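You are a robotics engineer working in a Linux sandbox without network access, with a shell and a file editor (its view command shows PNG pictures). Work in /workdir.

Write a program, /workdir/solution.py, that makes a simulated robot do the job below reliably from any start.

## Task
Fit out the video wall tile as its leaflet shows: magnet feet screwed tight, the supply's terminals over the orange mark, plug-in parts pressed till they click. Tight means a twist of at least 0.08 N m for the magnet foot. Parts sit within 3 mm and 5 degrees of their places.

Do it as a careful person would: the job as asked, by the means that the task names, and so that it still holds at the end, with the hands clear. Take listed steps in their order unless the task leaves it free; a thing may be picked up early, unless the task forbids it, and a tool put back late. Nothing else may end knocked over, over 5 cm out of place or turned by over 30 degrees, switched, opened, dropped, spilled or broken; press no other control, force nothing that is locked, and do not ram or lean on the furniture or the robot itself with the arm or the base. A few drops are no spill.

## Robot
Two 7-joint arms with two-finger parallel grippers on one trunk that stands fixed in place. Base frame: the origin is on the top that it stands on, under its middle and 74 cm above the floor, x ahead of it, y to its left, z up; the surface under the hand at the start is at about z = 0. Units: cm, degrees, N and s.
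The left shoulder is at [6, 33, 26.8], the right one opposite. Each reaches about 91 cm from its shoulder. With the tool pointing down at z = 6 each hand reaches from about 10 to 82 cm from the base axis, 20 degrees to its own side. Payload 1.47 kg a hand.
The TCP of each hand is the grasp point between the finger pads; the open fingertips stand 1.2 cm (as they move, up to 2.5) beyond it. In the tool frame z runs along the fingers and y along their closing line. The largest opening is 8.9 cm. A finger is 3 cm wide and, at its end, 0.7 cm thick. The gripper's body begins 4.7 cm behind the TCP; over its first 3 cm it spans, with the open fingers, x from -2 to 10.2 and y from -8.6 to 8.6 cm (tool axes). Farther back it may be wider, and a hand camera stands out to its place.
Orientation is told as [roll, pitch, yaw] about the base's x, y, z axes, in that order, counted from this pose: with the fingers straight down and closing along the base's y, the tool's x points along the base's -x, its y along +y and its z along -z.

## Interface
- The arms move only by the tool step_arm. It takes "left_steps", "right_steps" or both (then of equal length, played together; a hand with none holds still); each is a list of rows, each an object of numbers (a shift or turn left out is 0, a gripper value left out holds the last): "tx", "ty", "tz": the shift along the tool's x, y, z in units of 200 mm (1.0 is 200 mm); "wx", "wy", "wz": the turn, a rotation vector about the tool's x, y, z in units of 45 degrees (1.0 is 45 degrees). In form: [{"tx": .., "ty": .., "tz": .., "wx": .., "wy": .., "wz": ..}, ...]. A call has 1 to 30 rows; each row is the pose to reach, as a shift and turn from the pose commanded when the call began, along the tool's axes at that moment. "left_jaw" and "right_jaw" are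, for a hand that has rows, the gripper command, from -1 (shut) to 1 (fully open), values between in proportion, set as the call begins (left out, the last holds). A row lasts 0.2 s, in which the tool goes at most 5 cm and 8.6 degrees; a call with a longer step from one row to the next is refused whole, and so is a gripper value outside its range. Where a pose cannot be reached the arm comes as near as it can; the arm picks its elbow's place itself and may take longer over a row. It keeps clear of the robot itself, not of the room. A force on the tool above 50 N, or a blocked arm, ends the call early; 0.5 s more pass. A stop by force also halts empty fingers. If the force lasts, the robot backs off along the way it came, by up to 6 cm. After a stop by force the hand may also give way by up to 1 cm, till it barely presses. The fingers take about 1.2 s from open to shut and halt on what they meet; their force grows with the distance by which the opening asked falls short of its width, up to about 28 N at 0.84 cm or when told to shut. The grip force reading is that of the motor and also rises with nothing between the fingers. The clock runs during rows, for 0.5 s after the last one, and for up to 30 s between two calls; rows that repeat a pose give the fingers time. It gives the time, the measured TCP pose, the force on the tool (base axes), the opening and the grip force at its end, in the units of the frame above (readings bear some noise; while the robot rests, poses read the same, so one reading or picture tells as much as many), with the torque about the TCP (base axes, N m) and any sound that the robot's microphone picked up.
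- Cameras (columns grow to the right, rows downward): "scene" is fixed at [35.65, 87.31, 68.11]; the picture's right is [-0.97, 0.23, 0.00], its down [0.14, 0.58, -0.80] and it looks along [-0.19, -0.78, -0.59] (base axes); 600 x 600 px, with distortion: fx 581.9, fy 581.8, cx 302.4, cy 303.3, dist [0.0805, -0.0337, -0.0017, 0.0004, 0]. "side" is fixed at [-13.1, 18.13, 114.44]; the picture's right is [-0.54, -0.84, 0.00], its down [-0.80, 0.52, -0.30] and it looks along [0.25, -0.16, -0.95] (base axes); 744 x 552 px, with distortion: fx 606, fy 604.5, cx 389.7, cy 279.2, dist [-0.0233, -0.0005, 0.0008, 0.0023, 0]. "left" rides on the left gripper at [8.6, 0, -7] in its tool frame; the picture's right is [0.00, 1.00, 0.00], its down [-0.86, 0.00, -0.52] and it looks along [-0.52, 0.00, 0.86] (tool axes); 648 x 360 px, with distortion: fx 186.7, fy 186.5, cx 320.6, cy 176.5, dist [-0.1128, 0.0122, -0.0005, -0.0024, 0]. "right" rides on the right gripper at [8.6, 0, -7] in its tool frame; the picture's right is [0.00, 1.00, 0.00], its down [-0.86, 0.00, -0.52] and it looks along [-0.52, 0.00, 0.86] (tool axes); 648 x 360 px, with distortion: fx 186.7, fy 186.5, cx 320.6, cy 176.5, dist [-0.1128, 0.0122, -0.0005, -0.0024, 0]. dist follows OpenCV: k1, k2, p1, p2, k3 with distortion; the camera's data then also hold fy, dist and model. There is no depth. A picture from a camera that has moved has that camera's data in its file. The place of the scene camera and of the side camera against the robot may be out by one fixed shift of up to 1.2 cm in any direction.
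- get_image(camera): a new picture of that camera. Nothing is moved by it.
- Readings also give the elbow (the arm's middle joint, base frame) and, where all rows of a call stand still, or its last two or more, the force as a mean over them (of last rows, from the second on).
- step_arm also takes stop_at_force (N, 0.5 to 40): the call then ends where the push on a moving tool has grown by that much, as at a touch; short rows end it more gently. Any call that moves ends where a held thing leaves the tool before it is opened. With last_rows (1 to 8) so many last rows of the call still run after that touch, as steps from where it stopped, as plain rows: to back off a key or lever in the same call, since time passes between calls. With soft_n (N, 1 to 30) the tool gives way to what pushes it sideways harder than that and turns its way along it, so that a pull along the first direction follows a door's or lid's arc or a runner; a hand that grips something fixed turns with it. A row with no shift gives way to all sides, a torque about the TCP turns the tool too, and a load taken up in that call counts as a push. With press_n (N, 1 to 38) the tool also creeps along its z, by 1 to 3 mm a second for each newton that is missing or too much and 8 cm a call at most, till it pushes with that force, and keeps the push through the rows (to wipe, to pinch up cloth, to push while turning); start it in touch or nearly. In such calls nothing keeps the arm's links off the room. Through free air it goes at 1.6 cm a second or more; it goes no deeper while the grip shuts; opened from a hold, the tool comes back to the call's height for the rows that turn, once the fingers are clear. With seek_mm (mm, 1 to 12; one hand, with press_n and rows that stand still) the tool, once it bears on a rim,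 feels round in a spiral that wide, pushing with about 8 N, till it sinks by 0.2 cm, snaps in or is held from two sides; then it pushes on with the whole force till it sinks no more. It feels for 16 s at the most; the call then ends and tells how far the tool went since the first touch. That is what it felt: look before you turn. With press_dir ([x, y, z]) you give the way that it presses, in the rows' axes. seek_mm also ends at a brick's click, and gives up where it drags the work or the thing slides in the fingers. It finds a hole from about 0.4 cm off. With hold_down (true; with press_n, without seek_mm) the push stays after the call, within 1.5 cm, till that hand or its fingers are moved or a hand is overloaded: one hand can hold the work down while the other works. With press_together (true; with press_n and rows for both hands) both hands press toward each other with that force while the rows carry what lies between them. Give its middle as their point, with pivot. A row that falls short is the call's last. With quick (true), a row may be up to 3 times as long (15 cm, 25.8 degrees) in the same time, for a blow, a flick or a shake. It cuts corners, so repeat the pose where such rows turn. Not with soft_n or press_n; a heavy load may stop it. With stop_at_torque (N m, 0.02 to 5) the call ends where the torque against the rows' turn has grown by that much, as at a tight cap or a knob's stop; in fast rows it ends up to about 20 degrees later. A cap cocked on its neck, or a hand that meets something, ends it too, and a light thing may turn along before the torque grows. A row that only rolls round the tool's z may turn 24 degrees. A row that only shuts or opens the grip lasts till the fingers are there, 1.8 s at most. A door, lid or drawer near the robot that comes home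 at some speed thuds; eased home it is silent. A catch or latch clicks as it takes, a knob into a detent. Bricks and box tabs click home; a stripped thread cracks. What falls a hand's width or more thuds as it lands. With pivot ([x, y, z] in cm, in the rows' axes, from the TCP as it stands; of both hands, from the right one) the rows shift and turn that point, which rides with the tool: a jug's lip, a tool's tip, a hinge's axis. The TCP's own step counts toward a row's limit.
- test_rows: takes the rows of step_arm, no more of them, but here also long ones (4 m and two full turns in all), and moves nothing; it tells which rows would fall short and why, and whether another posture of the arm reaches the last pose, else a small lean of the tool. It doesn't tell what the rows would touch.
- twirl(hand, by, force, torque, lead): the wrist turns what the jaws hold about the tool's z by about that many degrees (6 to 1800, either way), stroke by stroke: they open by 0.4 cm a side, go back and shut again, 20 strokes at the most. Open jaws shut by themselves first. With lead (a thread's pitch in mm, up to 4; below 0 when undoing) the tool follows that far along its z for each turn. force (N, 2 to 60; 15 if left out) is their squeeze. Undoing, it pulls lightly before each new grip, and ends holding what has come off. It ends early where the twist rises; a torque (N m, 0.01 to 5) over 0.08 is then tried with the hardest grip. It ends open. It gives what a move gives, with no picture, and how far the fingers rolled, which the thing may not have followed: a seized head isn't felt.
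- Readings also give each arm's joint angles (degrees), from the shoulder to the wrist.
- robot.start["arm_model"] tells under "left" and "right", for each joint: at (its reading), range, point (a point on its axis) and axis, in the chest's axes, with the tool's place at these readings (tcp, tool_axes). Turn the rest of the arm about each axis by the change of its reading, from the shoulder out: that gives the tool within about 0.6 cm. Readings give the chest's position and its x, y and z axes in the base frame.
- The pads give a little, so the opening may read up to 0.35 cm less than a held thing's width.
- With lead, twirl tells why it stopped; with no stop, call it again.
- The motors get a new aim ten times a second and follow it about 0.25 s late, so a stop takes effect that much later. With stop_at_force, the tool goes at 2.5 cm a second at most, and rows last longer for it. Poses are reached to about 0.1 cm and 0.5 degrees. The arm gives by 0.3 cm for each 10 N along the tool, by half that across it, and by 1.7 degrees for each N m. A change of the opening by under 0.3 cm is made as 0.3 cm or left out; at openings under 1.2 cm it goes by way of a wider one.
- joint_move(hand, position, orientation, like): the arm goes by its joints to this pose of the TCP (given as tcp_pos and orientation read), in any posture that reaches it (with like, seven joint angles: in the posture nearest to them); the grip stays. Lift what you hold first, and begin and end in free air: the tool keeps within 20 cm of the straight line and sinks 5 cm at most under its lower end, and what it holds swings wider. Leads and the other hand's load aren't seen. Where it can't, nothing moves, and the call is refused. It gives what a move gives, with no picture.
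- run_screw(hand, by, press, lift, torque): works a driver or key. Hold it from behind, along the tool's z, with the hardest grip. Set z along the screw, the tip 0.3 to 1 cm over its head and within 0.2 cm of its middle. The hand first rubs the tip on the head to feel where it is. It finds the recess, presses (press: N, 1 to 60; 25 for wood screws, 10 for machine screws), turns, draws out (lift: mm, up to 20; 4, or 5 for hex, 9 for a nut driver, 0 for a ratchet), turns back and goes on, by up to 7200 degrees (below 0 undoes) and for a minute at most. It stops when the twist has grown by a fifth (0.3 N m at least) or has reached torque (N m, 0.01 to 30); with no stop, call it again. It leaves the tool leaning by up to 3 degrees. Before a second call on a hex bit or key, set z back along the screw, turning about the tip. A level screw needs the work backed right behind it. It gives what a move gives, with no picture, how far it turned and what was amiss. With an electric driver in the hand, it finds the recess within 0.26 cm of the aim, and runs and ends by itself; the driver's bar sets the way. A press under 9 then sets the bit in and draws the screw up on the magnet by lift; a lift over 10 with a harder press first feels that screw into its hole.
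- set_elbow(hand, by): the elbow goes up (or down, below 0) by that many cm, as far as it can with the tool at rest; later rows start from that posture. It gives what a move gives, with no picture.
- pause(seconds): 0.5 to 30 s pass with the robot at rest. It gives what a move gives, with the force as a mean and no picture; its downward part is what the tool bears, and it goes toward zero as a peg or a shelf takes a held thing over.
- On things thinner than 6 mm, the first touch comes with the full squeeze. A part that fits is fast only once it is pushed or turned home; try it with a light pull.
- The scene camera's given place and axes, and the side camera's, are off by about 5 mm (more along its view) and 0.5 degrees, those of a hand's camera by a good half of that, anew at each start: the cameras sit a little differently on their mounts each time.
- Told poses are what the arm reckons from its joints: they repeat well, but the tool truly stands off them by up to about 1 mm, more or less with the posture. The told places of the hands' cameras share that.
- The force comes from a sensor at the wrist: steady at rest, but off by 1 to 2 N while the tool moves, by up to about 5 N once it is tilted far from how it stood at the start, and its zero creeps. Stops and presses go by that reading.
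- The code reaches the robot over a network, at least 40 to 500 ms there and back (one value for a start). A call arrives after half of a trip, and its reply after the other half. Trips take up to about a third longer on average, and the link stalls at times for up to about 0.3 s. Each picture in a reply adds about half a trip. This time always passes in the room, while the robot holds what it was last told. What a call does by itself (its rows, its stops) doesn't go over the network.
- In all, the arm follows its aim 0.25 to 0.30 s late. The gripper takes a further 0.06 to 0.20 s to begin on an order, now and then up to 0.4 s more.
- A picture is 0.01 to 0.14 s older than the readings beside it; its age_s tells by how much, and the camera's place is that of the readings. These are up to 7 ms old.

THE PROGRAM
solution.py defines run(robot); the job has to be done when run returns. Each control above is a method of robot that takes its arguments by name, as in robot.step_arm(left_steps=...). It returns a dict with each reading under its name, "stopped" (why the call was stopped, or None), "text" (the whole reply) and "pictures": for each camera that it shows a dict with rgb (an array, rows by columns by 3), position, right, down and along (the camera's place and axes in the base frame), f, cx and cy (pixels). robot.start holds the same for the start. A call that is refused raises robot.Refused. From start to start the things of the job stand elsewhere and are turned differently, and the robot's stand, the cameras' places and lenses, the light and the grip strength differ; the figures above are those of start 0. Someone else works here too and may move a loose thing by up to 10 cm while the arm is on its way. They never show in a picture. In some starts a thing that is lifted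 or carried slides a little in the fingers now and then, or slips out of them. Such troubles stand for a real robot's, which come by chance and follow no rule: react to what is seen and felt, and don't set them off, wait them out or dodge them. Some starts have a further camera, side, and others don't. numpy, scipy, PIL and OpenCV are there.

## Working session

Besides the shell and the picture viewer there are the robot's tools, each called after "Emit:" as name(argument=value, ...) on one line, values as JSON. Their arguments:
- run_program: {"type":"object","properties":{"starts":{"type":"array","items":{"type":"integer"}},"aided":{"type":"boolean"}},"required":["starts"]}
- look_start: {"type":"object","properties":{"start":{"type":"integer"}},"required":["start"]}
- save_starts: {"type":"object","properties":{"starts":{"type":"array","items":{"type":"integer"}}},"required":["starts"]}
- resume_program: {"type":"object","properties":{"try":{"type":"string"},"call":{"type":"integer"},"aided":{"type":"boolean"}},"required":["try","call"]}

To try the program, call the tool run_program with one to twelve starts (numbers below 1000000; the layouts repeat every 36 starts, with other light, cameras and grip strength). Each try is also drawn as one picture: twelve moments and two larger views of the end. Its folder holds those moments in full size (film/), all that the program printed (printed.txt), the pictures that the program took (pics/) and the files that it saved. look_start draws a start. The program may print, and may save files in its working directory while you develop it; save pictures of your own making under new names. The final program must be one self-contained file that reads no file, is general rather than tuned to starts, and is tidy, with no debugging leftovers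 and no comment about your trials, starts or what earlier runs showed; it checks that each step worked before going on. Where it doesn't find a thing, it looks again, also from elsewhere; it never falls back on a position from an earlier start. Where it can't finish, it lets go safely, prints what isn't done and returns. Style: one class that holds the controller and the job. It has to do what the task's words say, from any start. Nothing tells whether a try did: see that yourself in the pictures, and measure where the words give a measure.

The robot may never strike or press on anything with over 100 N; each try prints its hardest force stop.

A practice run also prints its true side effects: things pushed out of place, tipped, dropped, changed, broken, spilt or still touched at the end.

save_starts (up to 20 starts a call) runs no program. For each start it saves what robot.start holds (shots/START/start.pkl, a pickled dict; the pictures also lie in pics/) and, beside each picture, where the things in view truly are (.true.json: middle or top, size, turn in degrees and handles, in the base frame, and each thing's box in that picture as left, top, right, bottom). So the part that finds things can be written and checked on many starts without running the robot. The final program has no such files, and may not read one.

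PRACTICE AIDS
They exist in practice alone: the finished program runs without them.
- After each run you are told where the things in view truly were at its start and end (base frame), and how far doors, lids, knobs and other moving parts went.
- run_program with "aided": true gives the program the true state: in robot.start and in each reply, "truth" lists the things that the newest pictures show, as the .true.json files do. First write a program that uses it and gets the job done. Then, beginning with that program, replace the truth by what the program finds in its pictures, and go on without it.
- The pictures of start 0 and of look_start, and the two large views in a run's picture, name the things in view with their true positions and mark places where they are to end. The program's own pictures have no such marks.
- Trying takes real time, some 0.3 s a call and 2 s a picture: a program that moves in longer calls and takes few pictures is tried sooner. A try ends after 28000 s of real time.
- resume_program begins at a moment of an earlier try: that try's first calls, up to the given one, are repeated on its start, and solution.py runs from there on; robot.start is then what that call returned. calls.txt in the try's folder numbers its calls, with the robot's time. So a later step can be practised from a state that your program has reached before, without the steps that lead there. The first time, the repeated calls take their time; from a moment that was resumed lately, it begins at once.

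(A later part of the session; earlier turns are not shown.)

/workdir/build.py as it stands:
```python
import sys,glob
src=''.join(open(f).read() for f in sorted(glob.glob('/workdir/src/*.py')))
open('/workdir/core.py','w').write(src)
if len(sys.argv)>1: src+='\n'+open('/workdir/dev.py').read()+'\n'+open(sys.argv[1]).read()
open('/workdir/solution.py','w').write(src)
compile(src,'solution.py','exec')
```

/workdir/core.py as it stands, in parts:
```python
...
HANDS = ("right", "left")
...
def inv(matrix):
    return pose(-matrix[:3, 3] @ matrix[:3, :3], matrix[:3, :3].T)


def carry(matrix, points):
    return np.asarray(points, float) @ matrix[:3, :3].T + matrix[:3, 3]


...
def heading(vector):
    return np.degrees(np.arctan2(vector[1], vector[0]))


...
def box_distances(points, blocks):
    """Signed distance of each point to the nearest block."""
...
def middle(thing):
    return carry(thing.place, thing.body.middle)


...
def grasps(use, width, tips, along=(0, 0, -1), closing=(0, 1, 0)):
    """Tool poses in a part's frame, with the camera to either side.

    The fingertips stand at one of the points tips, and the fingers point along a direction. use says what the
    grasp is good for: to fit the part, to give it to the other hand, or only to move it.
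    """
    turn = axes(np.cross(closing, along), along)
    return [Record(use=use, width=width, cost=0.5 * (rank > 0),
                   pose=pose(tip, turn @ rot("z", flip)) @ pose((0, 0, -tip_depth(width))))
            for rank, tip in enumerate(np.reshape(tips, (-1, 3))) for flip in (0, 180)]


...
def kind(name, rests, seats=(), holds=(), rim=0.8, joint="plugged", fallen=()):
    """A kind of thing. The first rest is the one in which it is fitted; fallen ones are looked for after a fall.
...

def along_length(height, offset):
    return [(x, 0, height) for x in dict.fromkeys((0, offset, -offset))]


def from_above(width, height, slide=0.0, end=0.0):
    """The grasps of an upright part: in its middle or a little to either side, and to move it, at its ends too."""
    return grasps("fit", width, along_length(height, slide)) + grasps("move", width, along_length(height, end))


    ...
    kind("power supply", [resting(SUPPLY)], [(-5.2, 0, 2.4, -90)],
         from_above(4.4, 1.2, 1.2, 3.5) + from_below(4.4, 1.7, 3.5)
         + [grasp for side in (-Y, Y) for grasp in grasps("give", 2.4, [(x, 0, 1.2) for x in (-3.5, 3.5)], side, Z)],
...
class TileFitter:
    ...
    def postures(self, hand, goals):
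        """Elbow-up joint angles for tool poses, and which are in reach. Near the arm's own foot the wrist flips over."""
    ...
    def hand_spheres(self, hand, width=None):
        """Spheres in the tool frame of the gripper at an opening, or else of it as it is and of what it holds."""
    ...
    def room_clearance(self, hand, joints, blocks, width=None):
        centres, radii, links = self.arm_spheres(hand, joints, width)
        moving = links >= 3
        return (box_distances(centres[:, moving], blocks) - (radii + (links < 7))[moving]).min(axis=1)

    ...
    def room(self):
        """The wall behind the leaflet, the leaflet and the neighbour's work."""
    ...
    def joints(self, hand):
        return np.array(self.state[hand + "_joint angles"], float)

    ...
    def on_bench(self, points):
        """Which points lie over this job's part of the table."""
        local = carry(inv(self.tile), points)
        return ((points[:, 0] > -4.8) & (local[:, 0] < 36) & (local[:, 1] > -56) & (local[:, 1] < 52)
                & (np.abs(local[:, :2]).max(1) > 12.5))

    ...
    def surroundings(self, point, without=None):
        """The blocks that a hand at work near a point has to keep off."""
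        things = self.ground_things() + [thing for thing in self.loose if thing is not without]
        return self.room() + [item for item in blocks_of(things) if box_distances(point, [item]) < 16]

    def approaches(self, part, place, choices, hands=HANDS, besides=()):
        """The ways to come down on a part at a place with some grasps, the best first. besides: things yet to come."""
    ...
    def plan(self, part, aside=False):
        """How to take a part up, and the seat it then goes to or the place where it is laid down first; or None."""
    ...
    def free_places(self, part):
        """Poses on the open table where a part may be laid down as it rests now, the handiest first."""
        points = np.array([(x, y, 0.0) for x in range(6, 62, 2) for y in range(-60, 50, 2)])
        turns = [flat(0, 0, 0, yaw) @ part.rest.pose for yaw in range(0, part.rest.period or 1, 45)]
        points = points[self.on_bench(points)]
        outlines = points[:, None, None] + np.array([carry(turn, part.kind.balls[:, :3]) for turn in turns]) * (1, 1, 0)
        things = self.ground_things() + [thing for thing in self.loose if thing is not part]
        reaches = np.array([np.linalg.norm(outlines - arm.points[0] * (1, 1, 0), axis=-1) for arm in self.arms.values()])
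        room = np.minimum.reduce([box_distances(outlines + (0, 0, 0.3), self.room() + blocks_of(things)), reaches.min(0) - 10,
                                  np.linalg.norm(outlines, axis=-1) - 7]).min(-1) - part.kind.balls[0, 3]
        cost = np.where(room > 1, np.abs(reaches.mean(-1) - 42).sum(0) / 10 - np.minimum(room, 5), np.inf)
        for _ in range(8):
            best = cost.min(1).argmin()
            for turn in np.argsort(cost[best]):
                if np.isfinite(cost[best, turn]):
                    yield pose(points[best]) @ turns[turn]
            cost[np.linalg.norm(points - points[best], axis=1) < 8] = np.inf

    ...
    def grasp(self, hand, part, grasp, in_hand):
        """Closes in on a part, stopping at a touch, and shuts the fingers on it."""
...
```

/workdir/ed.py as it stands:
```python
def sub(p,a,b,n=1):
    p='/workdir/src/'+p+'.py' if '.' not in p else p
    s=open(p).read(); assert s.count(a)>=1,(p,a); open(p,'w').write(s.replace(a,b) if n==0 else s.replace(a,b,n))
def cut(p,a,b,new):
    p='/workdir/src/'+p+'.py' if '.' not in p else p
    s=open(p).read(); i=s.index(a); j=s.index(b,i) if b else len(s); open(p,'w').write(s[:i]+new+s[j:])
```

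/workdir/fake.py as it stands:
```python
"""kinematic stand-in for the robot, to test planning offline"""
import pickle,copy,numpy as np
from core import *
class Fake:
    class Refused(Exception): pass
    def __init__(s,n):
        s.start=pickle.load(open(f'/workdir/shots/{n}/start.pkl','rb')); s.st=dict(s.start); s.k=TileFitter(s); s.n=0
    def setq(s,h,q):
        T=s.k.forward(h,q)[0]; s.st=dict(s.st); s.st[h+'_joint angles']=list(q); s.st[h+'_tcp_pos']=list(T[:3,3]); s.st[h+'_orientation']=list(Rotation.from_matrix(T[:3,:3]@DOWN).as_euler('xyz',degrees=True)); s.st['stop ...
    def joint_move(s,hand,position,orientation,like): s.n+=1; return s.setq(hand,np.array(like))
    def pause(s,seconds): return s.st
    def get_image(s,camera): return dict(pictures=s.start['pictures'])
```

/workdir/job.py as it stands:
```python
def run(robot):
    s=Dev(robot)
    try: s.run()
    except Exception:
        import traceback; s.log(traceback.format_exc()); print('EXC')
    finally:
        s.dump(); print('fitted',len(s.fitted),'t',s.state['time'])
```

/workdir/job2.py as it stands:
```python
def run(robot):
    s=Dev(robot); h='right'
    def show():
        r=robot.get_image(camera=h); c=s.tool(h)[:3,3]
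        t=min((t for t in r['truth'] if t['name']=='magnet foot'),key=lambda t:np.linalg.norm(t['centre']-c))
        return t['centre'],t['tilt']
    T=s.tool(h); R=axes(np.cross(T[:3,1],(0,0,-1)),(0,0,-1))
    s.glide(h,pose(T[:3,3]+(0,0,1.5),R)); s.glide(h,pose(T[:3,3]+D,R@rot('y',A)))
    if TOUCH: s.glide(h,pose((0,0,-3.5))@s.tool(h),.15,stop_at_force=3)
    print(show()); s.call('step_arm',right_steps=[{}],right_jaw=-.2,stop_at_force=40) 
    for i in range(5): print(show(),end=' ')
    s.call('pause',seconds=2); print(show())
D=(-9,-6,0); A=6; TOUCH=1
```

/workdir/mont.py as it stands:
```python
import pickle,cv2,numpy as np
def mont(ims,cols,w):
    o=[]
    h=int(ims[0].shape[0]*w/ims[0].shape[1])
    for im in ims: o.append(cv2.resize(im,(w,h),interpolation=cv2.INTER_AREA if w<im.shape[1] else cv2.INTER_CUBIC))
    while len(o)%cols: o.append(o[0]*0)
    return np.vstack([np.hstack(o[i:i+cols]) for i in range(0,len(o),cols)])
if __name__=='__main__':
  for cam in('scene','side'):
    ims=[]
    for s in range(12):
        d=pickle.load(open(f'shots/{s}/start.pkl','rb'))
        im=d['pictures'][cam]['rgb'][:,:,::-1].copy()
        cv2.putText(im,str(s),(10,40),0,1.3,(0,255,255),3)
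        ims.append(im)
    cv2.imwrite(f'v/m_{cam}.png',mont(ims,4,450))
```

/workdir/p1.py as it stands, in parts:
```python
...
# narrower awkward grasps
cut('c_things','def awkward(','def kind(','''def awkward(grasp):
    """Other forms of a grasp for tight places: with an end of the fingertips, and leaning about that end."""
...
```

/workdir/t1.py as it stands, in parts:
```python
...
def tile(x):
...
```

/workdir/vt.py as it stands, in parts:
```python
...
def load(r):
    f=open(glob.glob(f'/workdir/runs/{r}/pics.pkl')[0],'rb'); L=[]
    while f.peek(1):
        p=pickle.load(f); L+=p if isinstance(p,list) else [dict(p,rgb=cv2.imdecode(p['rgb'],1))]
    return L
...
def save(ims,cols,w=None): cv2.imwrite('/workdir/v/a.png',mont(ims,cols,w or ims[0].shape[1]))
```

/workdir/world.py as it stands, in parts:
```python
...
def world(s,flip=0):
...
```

Emit:
resume_program(try="025_start45", call=349, aided=true)

```text
start 45: the program ran to its end; ended at 1002 s after 14 calls; force stops 0; side effects: none; picture: runs/032_start45/film.png
truly, at the start (base frame, cm): power supply middle [6.1, -55.9, 1.5], turned 115.0 degrees; hub cover middle [39.7, -56.1, 1.5], turned -2.0 degrees; magnet foot middle [15.2, -40.3, 1.2], turned -130.0 degrees; magnet foot middle [12.0, -23.6, 1.2], turned 96.0 degrees; magnet foot middle [25.9, 2.1, 1.0], turned 3.0 degrees; magnet foot middle [32.3, 7.2, 1.2], turned 151.0 degrees; locating pin middle [27.4, -19.2, 0.7], turned 9.0 degrees; locating pin middle [11.5, -5.2, 0.7], turned 29.0 degrees; side lock middle [5.6, -16.3, 0.8], turned -141.0 degrees; side lock middle [22.3, 6.3, 0.8], turned -89.0 degrees; power inlet middle [39.7, -71.4, 1.4], turned 90.0 degrees; power outlet middle [57.1, -64.4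, 1.4], turned -12.0 degrees; carrying handle middle [49.5, -9.4, 0.9], turned -63.0 degrees; hub board middle [18.0, -56.9, 0.9], turned -69.0 degrees; receiving card middle [23.1, -83.9, 0.8], turned 69.0 degrees; lock holder middle [38.5, -7.0, 0.7], turned -90.0 degrees
truly, at the end (base frame, cm): power supply middle [6.1, -55.9, 1.5], turned 115.0 degrees; hub cover middle [39.7, -56.1, 1.5], turned -2.0 degrees; magnet foot middle [41.6, -23.9, 3.9], turned 58.0 degrees; magnet foot middle [41.6, -44.1, 3.9], turned 167.0 degrees; magnet foot middle [32.4, 2.1, 1.0], turned 95.0 degrees; magnet foot middle [21.4, -23.8, 3.9], turned 82.0 degrees; locating pin middle [27.4, -19.2, 0.7], turned 9.0 degrees; locating pin middle [11.5, -5.2, 0.7], turned 29.0 degrees; side lock middle [5.6, -16.3, 0.8], turned -141.0 degrees; side lock middle [15.3, 8.1, 0.8], turned -90.0 degrees; power inlet middle [39.7, -71.4, 1.4], turned 90.0 degrees; power outlet middle [57.1, -64.4, 1.4], turned -12.0 degrees; carrying handle middle [49.5, -9.4, 0.9], turned -63.0 degrees; hub board middle [18.0, -56.9, 0.9], turned -69.0 degrees; receiving card middle [23.1, -83.9, 0.8], turned 69.0 degrees; magnet holder middle [24.7, -7.7, 0.7], turned -87.0 degrees
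([30.8, 2.0, 1.2], 5)
([32.4, 2.1, 1.0], 90) ([32.4, 2.1, 1.0], 90) ([32.4, 2.1, 1.0], 90) ([32.4, 2.1, 1.0], 90) ([32.4, 2.1, 1.0], 90) ([32.4, 2.1, 1.0], 90)
```

```bash
cd /workdir && sed -i 's/^D=.*/D=(1.5,-1.5,0); A=6; TOUCH=1/' job2.py && python3 build.py job2.py
```

```text
(no output)
```

Emit:
resume_program(try="025_start45", call=349, aided=true)

```text
start 45: the program ran to its end; ended at 1002 s after 14 calls; force stops 0; side effects: none; picture: runs/033_start45/film.png
truly, at the start (base frame, cm): power supply middle [6.1, -55.9, 1.5], turned 115.0 degrees; hub cover middle [39.7, -56.1, 1.5], turned -2.0 degrees; magnet foot middle [15.2, -40.3, 1.2], turned -130.0 degrees; magnet foot middle [12.0, -23.6, 1.2], turned 96.0 degrees; magnet foot middle [25.9, 2.1, 1.0], turned 3.0 degrees; magnet foot middle [32.3, 7.2, 1.2], turned 151.0 degrees; locating pin middle [27.4, -19.2, 0.7], turned 9.0 degrees; locating pin middle [11.5, -5.2, 0.7], turned 29.0 degrees; side lock middle [5.6, -16.3, 0.8], turned -141.0 degrees; side lock middle [22.3, 6.3, 0.8], turned -89.0 degrees; power inlet middle [39.7, -71.4, 1.4], turned 90.0 degrees; power outlet middle [57.1, -64.4, 1.4], turned -12.0 degrees; carrying handle middle [49.5, -9.4, 0.9], turned -63.0 degrees; hub board middle [18.0, -56.9, 0.9], turned -69.0 degrees; receiving card middle [23.1, -83.9, 0.8], turned 69.0 degrees; lock holder middle [38.5, -7.0, 0.7], turned -90.0 degrees
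truly, at the end (base frame, cm): power supply middle [6.1, -55.9, 1.5], turned 115.0 degrees; hub cover middle [39.7, -56.1, 1.5], turned -2.0 degrees; magnet foot middle [41.6, -23.9, 3.9], turned 58.0 degrees; magnet foot middle [41.6, -44.1, 3.9], turned 167.0 degrees; magnet foot middle [43.0, 6.7, 1.0], turned 98.0 degrees; magnet foot middle [21.4, -23.8, 3.9], turned 82.0 degrees; locating pin middle [27.4, -19.2, 0.7], turned 9.0 degrees; locating pin middle [11.5, -5.2, 0.7], turned 29.0 degrees; side lock middle [5.6, -16.3, 0.8], turned -141.0 degrees; side lock middle [15.3, 8.1, 0.8], turned -90.0 degrees; power inlet middle [39.7, -71.4, 1.4], turned 90.0 degrees; power outlet middle [57.1, -64.4, 1.4], turned -12.0 degrees; carrying handle middle [49.5, -9.4, 0.9], turned -63.0 degrees; hub board middle [18.0, -56.9, 0.9], turned -69.0 degrees; receiving card middle [23.1, -83.9, 0.8], turned 69.0 degrees; knurled knob middle [38.0, 18.0, 0.9], turned -90.0 degrees
([41.4, 6.5, 1.2], 5)
([43.0, 6.7, 1.0], 90) ([43.0, 6.7, 1.0], 90) ([43.0, 6.7, 1.0], 90) ([43.0, 6.7, 1.0], 90) ([43.0, 6.7, 1.0], 90) ([43.0, 6.7, 1.0], 90)
```

```bash
cd /workdir && sed -i 's/^D=.*/D=(5,0,0); A=5; TOUCH=1/' job2.py && python3 build.py job2.py; export OMP_NUM_THREADS=1; python3 -c "
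from vt import *
P=load('025_start45'); T=P[-1]['tile']; print(T[:3,3],heading(T[:3,0]),carry(inv(T),(40,8,0)))"
```

```text
[ 31.46 -33.84   0.  ] 0.058730782874285674 [ 8.59 41.83 -0.  ]
```

Emit:
resume_program(try="025_start45", call=349, aided=true)

```text
start 45: the program ran to its end; ended at 1002 s after 14 calls; force stops 0; side effects: none; picture: runs/034_start45/film.png
truly, at the start (base frame, cm): power supply middle [6.1, -55.9, 1.5], turned 115.0 degrees; hub cover middle [39.7, -56.1, 1.5], turned -2.0 degrees; magnet foot middle [15.2, -40.3, 1.2], turned -130.0 degrees; magnet foot middle [12.0, -23.6, 1.2], turned 96.0 degrees; magnet foot middle [25.9, 2.1, 1.0], turned 3.0 degrees; magnet foot middle [32.3, 7.2, 1.2], turned 151.0 degrees; locating pin middle [27.4, -19.2, 0.7], turned 9.0 degrees; locating pin middle [11.5, -5.2, 0.7], turned 29.0 degrees; side lock middle [5.6, -16.3, 0.8], turned -141.0 degrees; side lock middle [22.3, 6.3, 0.8], turned -89.0 degrees; power inlet middle [39.7, -71.4, 1.4], turned 90.0 degrees; power outlet middle [57.1, -64.4, 1.4], turned -12.0 degrees; carrying handle middle [49.5, -9.4, 0.9], turned -63.0 degrees; hub board middle [18.0, -56.9, 0.9], turned -69.0 degrees; receiving card middle [23.1, -83.9, 0.8], turned 69.0 degrees; lock holder middle [38.5, -7.0, 0.7], turned -90.0 degrees
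truly, at the end (base frame, cm): power supply middle [6.1, -55.9, 1.5], turned 115.0 degrees; hub cover middle [39.7, -56.1, 1.5], turned -2.0 degrees; magnet foot middle [41.6, -23.9, 3.9], turned 58.0 degrees; magnet foot middle [41.6, -44.1, 3.9], turned 167.0 degrees; magnet foot middle [46.5, 7.6, 1.0], turned -86.0 degrees; magnet foot middle [21.4, -23.8, 3.9], turned 82.0 degrees; locating pin middle [27.4, -19.2, 0.7], turned 9.0 degrees; locating pin middle [11.5, -5.2, 0.7], turned 29.0 degrees; side lock middle [5.6, -16.3, 0.8], turned -141.0 degrees; side lock middle [15.3, 8.1, 0.8], turned -90.0 degrees; power inlet middle [39.7, -71.4, 1.4], turned 90.0 degrees; power outlet middle [57.1, -64.4, 1.4], turned -12.0 degrees; carrying handle middle [49.5, -9.4, 0.9], turned -63.0 degrees; hub board middle [18.0, -56.9, 0.9], turned -69.0 degrees; receiving card middle [23.1, -83.9, 0.8], turned 69.0 degrees; knurled knob middle [38.0, 18.0, 0.9], turned -90.0 degrees
([44.9, 8.0, 1.2], 4)
([46.5, 7.6, 1.0], 90) ([46.5, 7.6, 1.0], 90) ([46.5, 7.6, 1.0], 90) ([46.5, 7.6, 1.0], 90) ([46.5, 7.6, 1.0], 90) ([46.5, 7.6, 1.0], 90)
```

```bash
cd /workdir && export OMP_NUM_THREADS=1 OPENBLAS_NUM_THREADS=1; python3 - <<'E'
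from ed import *
sub('i_plan','''        points = points[self.on_bench(points)]
''','''        points = points[self.on_bench(points) & (carry(inv(self.tile), points)[:, 1] < 38)]
''')
E
cat > t30.py <<'E'
from vt import *
from world import *
k=world(15,0); p=[t for t in k.loose if t.kind.name=='power supply'][0]; print(middle(p),heading(p.place[:3,0]),k.tile[:3,3],k.homes)
for t in k.loose+k.holders:
    if np.linalg.norm(middle(t)-middle(p))<18: print(t.kind.name,middle(t))
for j in (157,162,167):
    for h in HANDS: k.homes[h][1][0]=np.sign(k.homes[h][1][0])*j
    W=k.approaches(p,p.place,p.kind.grasps); print(j,len(W),[(w.hand,w.grasp.use,round(w.cost,1),w.joints.round()) for w in W[:2]], k.plan(p) is not None)
E
python3 t30.py
```

```text
[ 57.3  -42.5    1.45] -9.999999999999998 [ 31.5 -14.    0. ] {'right': array([[ -60.  ,  -25.37,   -0.  ,  115.03,    0.  ,   90.35,   -0.02],
       [-157.  ,  -10.22,    0.  ,  101.63,   -0.  ,   88.61,   -0.01]]), 'left': array([[ -60.  ,  -25.35,   -0.  ,  115.01,   -0.  ,   90.33,    0.  ],
       [-157.  ,  -10.21,   -0.  ,  101.61,    0.  ,   88.6 ,    0.  ]])}
power supply [ 57.3  -42.5    1.45]
157 0 [] False
162 0 [] False
167 0 [] False
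```

```bash
cd /workdir && export OMP_NUM_THREADS=1 OPENBLAS_NUM_THREADS=1; cat > t30.py <<'E'
from vt import *
from world import *
k=world(15,0); p=[t for t in k.loose if t.kind.name=='power supply'][0]
print(k.leaflet[:3,3],heading(k.leaflet[:3,0]),p.place, [p.rest is r for r in p.kind.rests+p.kind.fallen])
blocks=k.surroundings(p.place[:3,3],p)
R=[]
for g in p.kind.grasps:
    T=p.place@g.pose
    if T[2,2]>-.65: continue
    b=k.hand_spheres(None,g.width+.36); c=carry(T,b[:,:3]); D=np.array([box_distances(c,[x])-b[:,3] for x in blocks]); i,j=np.unravel_index(D.argmin(),D.shape)
    q,ok=k.postures('right',T); R.append((D.min(),(c[:,2]-b[:,3]).min(),i,b[j],T[:3,3],T[:3,2],ok[0],k.room_clearance('right',q,k.room(),4)[0]))
for r in sorted(R,key=lambda r:-r[0])[:8]: print(*[np.round(x,2) for x in r])
E
python3 t30.py; ls shots/15/pics
```

```text
[ 47.7 -14.    0. ] 0.0 [[  0.98   0.17   0.    57.3 ]
 [ -0.17   0.98   0.   -42.5 ]
 [  0.     0.     1.     0.  ]
 [  0.     0.     0.     1.  ]] [True, False, False, False]
000_left.json
000_left.png
000_left.true.json
000_right.json
000_right.png
000_right.true.json
000_scene.json
000_scene.png
000_scene.true.json
000_side.json
000_side.png
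000_side.true.jsonTraceback (most recent call last):
    return bound(*args, **kwds)
numpy._core._exceptions._UFuncOutputCastingError: Cannot cast ufunc 'multiply' output from dtype('float64') to dtype('bool') with casting rule 'same_kind'

During handling of the above exception, another exception occurred:

Traceback (most recent call last):
  File "/workdir/t30.py", line 12, in <module>
    for r in sorted(R,key=lambda r:-r[0])[:8]: print(*[np.round(x,2) for x in r])
                                                       ~~~~~~~~^^^^^
numpy._core._exceptions._UFuncOutputCastingError: Cannot cast ufunc 'multiply' output from dtype('float64') to dtype('bool') with casting rule 'same_kind'
```

```bash
cd /workdir && export OMP_NUM_THREADS=1 OPENBLAS_NUM_THREADS=1; sed -i 's/ok\[0\],/1.*ok[0],/' t30.py; python3 t30.py | tail -8; python3 -c "
from PIL import Image
a=Image.open('shots/15/pics/000_scene.png'); a.save('v/a.png')"
```

```text
1.34 1.28 1 [  0.    4.6 -17.    2. ] [ 53.84 -41.89   3.94] [-0.38  0.07 -0.92] 0.0 -0.74
1.28 1.3 0 [  0.    4.6 -17.    2. ] [ 54.36 -41.98   3.98] [-0.55  0.1  -0.83] 0.0 -5.45
1.22 1.25 1 [  0.    4.6 -17.    2. ] [ 56.78 -42.41   3.8 ] [-0.2   0.04 -0.98] 0.0 0.87
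1.15 1.25 1 [  0.    4.6 -17.    2. ] [ 56.53 -42.36   3.8 ] [-0.2   0.04 -0.98] 0.0 1.11
1.14 1.28 1 [  0.    1.8 -14.    4.1] [ 60.76 -43.11   3.94] [ 0.38 -0.07 -0.92] 0.0 1.14
1.14 1.19 1 [  0.    4.6 -17.    2. ] [ 56.27 -42.32   3.54] [ 0.  0. -1.] 0.0 1.14
1.12 1.19 1 [  0.    1.8 -11.    4.1] [ 56.12 -42.29   3.54] [ 0.  0. -1.] 0.0 1.12
1.1 1.19 1 [  0.    1.8 -11.    4.1] [ 56.02 -42.27   3.54] [ 0.  0. -1.] 0.0 1.1
```

View /workdir/v/a.png

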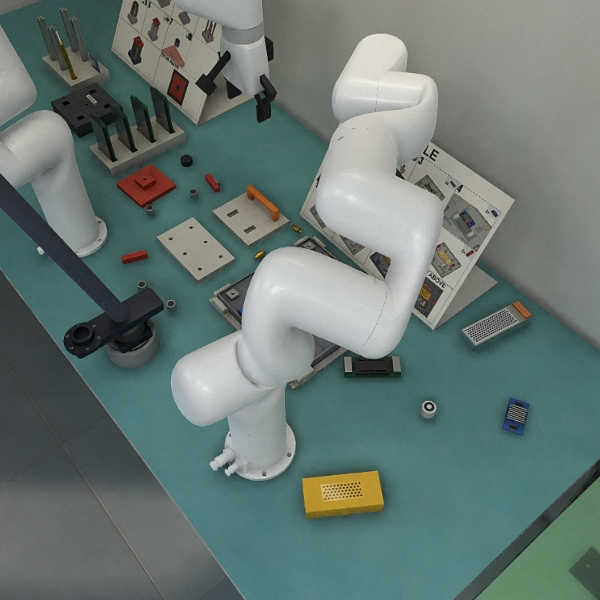

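```bash
cd /workdir && export OMP_NUM_THREADS=1 OPENBLAS_NUM_THREADS=1; sed -i 's/for r in sorted(R,key=lambda r:-r\[0\])\[:8\]/print(k.arms["right"].limits[6])\nfor r in sorted([r for r in R if r[6]],key=lambda r:-r[0])[:8]/' t30.py; python3 t30.py | tail -9
```

```text
[-175.  175.]
0.96 1.19 1 [  0.   -1.8 -11.    4.1] [ 55.13 -42.12   3.54] [ 0.  0. -1.] 1.0 0.96
0.86 1.28 1 [ 0.  -2.8 -7.2  3.1] [ 57.32 -42.5    3.94] [ 0.38 -0.07 -0.92] 1.0 0.85
0.8 1.3 1 [  0.   -1.8 -11.    4.1] [ 60.24 -43.02   3.98] [ 0.55 -0.1  -0.83] 1.0 0.79
0.76 1.19 1 [ 0.   -6.58 -5.11  1.2 ] [ 54.89 -42.07   3.54] [ 0.  0. -1.] 1.0 0.84
0.66 1.3 1 [  0.   -1.8 -11.    4.1] [ 59.72 -42.93   3.92] [ 0.7  -0.12 -0.71] 1.0 0.66
0.29 1.25 0 [ 9.2  0.  -8.2  2.5] [ 57.82 -42.59   3.8 ] [ 0.2  -0.04 -0.98] 1.0 0.29
0.24 1.25 1 [ 0.   -6.58 -5.11  1.2 ] [ 53.33 -41.8    3.8 ] [-0.2   0.04 -0.98] 1.0 0.31
0.22 1.19 0 [ 9.2  0.  -8.2  2.5] [ 56.02 -42.27   3.54] [ 0.  0. -1.] 1.0 0.22
```

```bash
cd /workdir && export OMP_NUM_THREADS=1 OPENBLAS_NUM_THREADS=1; sed -i 's/for r in sorted(\[r for r in R if r\[6\]\],key=lambda r:-r\[0\])\[:8\]/for r in sorted([r for r in R if r[6] and r[4][0]<54 and r[5][0]>.1],key=lambda r:-r[0])[:8]/' t30.py; python3 t30.py | tail -9; grep -n "def world" -A22 world.py | head -c 1800
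```

```text
[ 47.7 -14.    0. ] 0.0 [[  0.98   0.17   0.    57.3 ]
 [ -0.17   0.98   0.   -42.5 ]
 [  0.     0.     1.     0.  ]
 [  0.     0.     0.     1.  ]] [True, False, False, False]
[-175.  175.]
-0.03 1.3 1 [ 0.   -6.58 -5.11  1.2 ] [ 52.82 -41.71   3.92] [ 0.7  -0.12 -0.71] 1.0 -0.07
-0.78 1.3 1 [ 0.   -6.58 -5.11  1.2 ] [ 53.34 -41.8    3.98] [ 0.55 -0.1  -0.83] 1.0 -0.82
-1.43 1.28 1 [ 0.   -6.58 -5.11  1.2 ] [ 53.87 -41.89   3.94] [ 0.38 -0.07 -0.92] 1.0 -1.06
9:def world(s,flip=0):
10-    k=TileFitter(Fake(s)); c=tile_xy(s) if s!=29 else (36.5,-49); k.tile=flat(*c,0,0); k.leaflet=k.tile@pose((16.2,0,0))
11-    L=layout(s); hs={'lock holder':flat(c[0]+7,c[1]+27,0,0),'magnet holder':flat(c[0]-8,c[1]+27,0,0)}
12-    if s==23: hs['magnet holder']=flat(c[0]-5.6,c[1]+25.4,0,0)
13-    if s==29: hs['magnet holder']=flat(c[0]-11.2,c[1]+25.6,0,0); hs['lock holder']=flat(c[0]+4.8,c[1]+25.9,0,0)
14-    if s==9: hs['magnet holder']=flat(c[0]-6.8,c[1]+26.6,0,0)
15-    for t in L:
16-        if t['name']=='lock holder': hs[t['name']]=flat(*t['centre'][:2],0,t['yaw']+90)
17-        elif t['name']=='tile leaflet': k.leaflet=flat(*t['centre'][:2],0,t['yaw']+90)@pose((-9.7,0,0))
18-        elif t['name'] in K and t['name']!='magnet holder':
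19-            kd,rest=thing(t); yaw=YAW(t)
20-            k.loose.append(Record(kind=kd,rest=rest,body=rest.body,place=flat(*t['centre'][:2],max(t['foot_top_z'][0],0),yaw+180*flip)@rest.pose,like=1,t=t,tilted=False))
21-    k.holders=[Record(kind=K[n],body=K[n].body,place=p) for n,p in hs.items()]
22-    return k
23-def YAW(t): return t['yaw']+(90 if t['name'] in('side lock','locating pin') else 0)
```

```bash
cd /workdir && export OMP_NUM_THREADS=1 OPENBLAS_NUM_THREADS=1; python3 - <<'E'
from ed import *
sub('c_things','cost=0.5 * (rank > 0),','cost=0.5 * ((rank + 1) // 2) ** 2,')
sub('c_things','''def along_length(height, offset):
    return [(x, 0, height) for x in dict.fromkeys((0, offset, -offset))]


def from_above(width, height, slide=0.0, end=0.0):''','''def along_length(height, *offsets):
    return [(x, 0, height) for x in dict.fromkeys([0] + [side * offset for offset in offsets for side in (1, -1)])]


def from_above(width, height, slide=0.0, *ends):''')
sub('c_things','along_length(height, end))','along_length(height, *ends))')
sub('c_things','from_above(4.4, 1.2, 1.2, 3.5)','from_above(4.4, 1.2, 1.2, 3, 4.6)')
E
python3 t18.py "[(15,0),(15,1),(9,0),(27,1),(12,1),(21,0)]"; python3 build.py job.py
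```

```text
15/0 57s picks 18/15 hops 249 z [13 21 37] power supply take 10.3
15/1 58s picks 18/15 hops 234 z [12 23 37] power supply take 10.3
9/0 50s picks 18/15 hops 243 z [13 18 31] power supply fit 4.9
27/1 47s picks 17/15 hops 243 z [13 16 21] 
12/1 32s picks 16/15 hops 231 z [13 15 19] poor views power inlet
21/0 67s picks 19/15 hops 215 z [13 15 19] 
```

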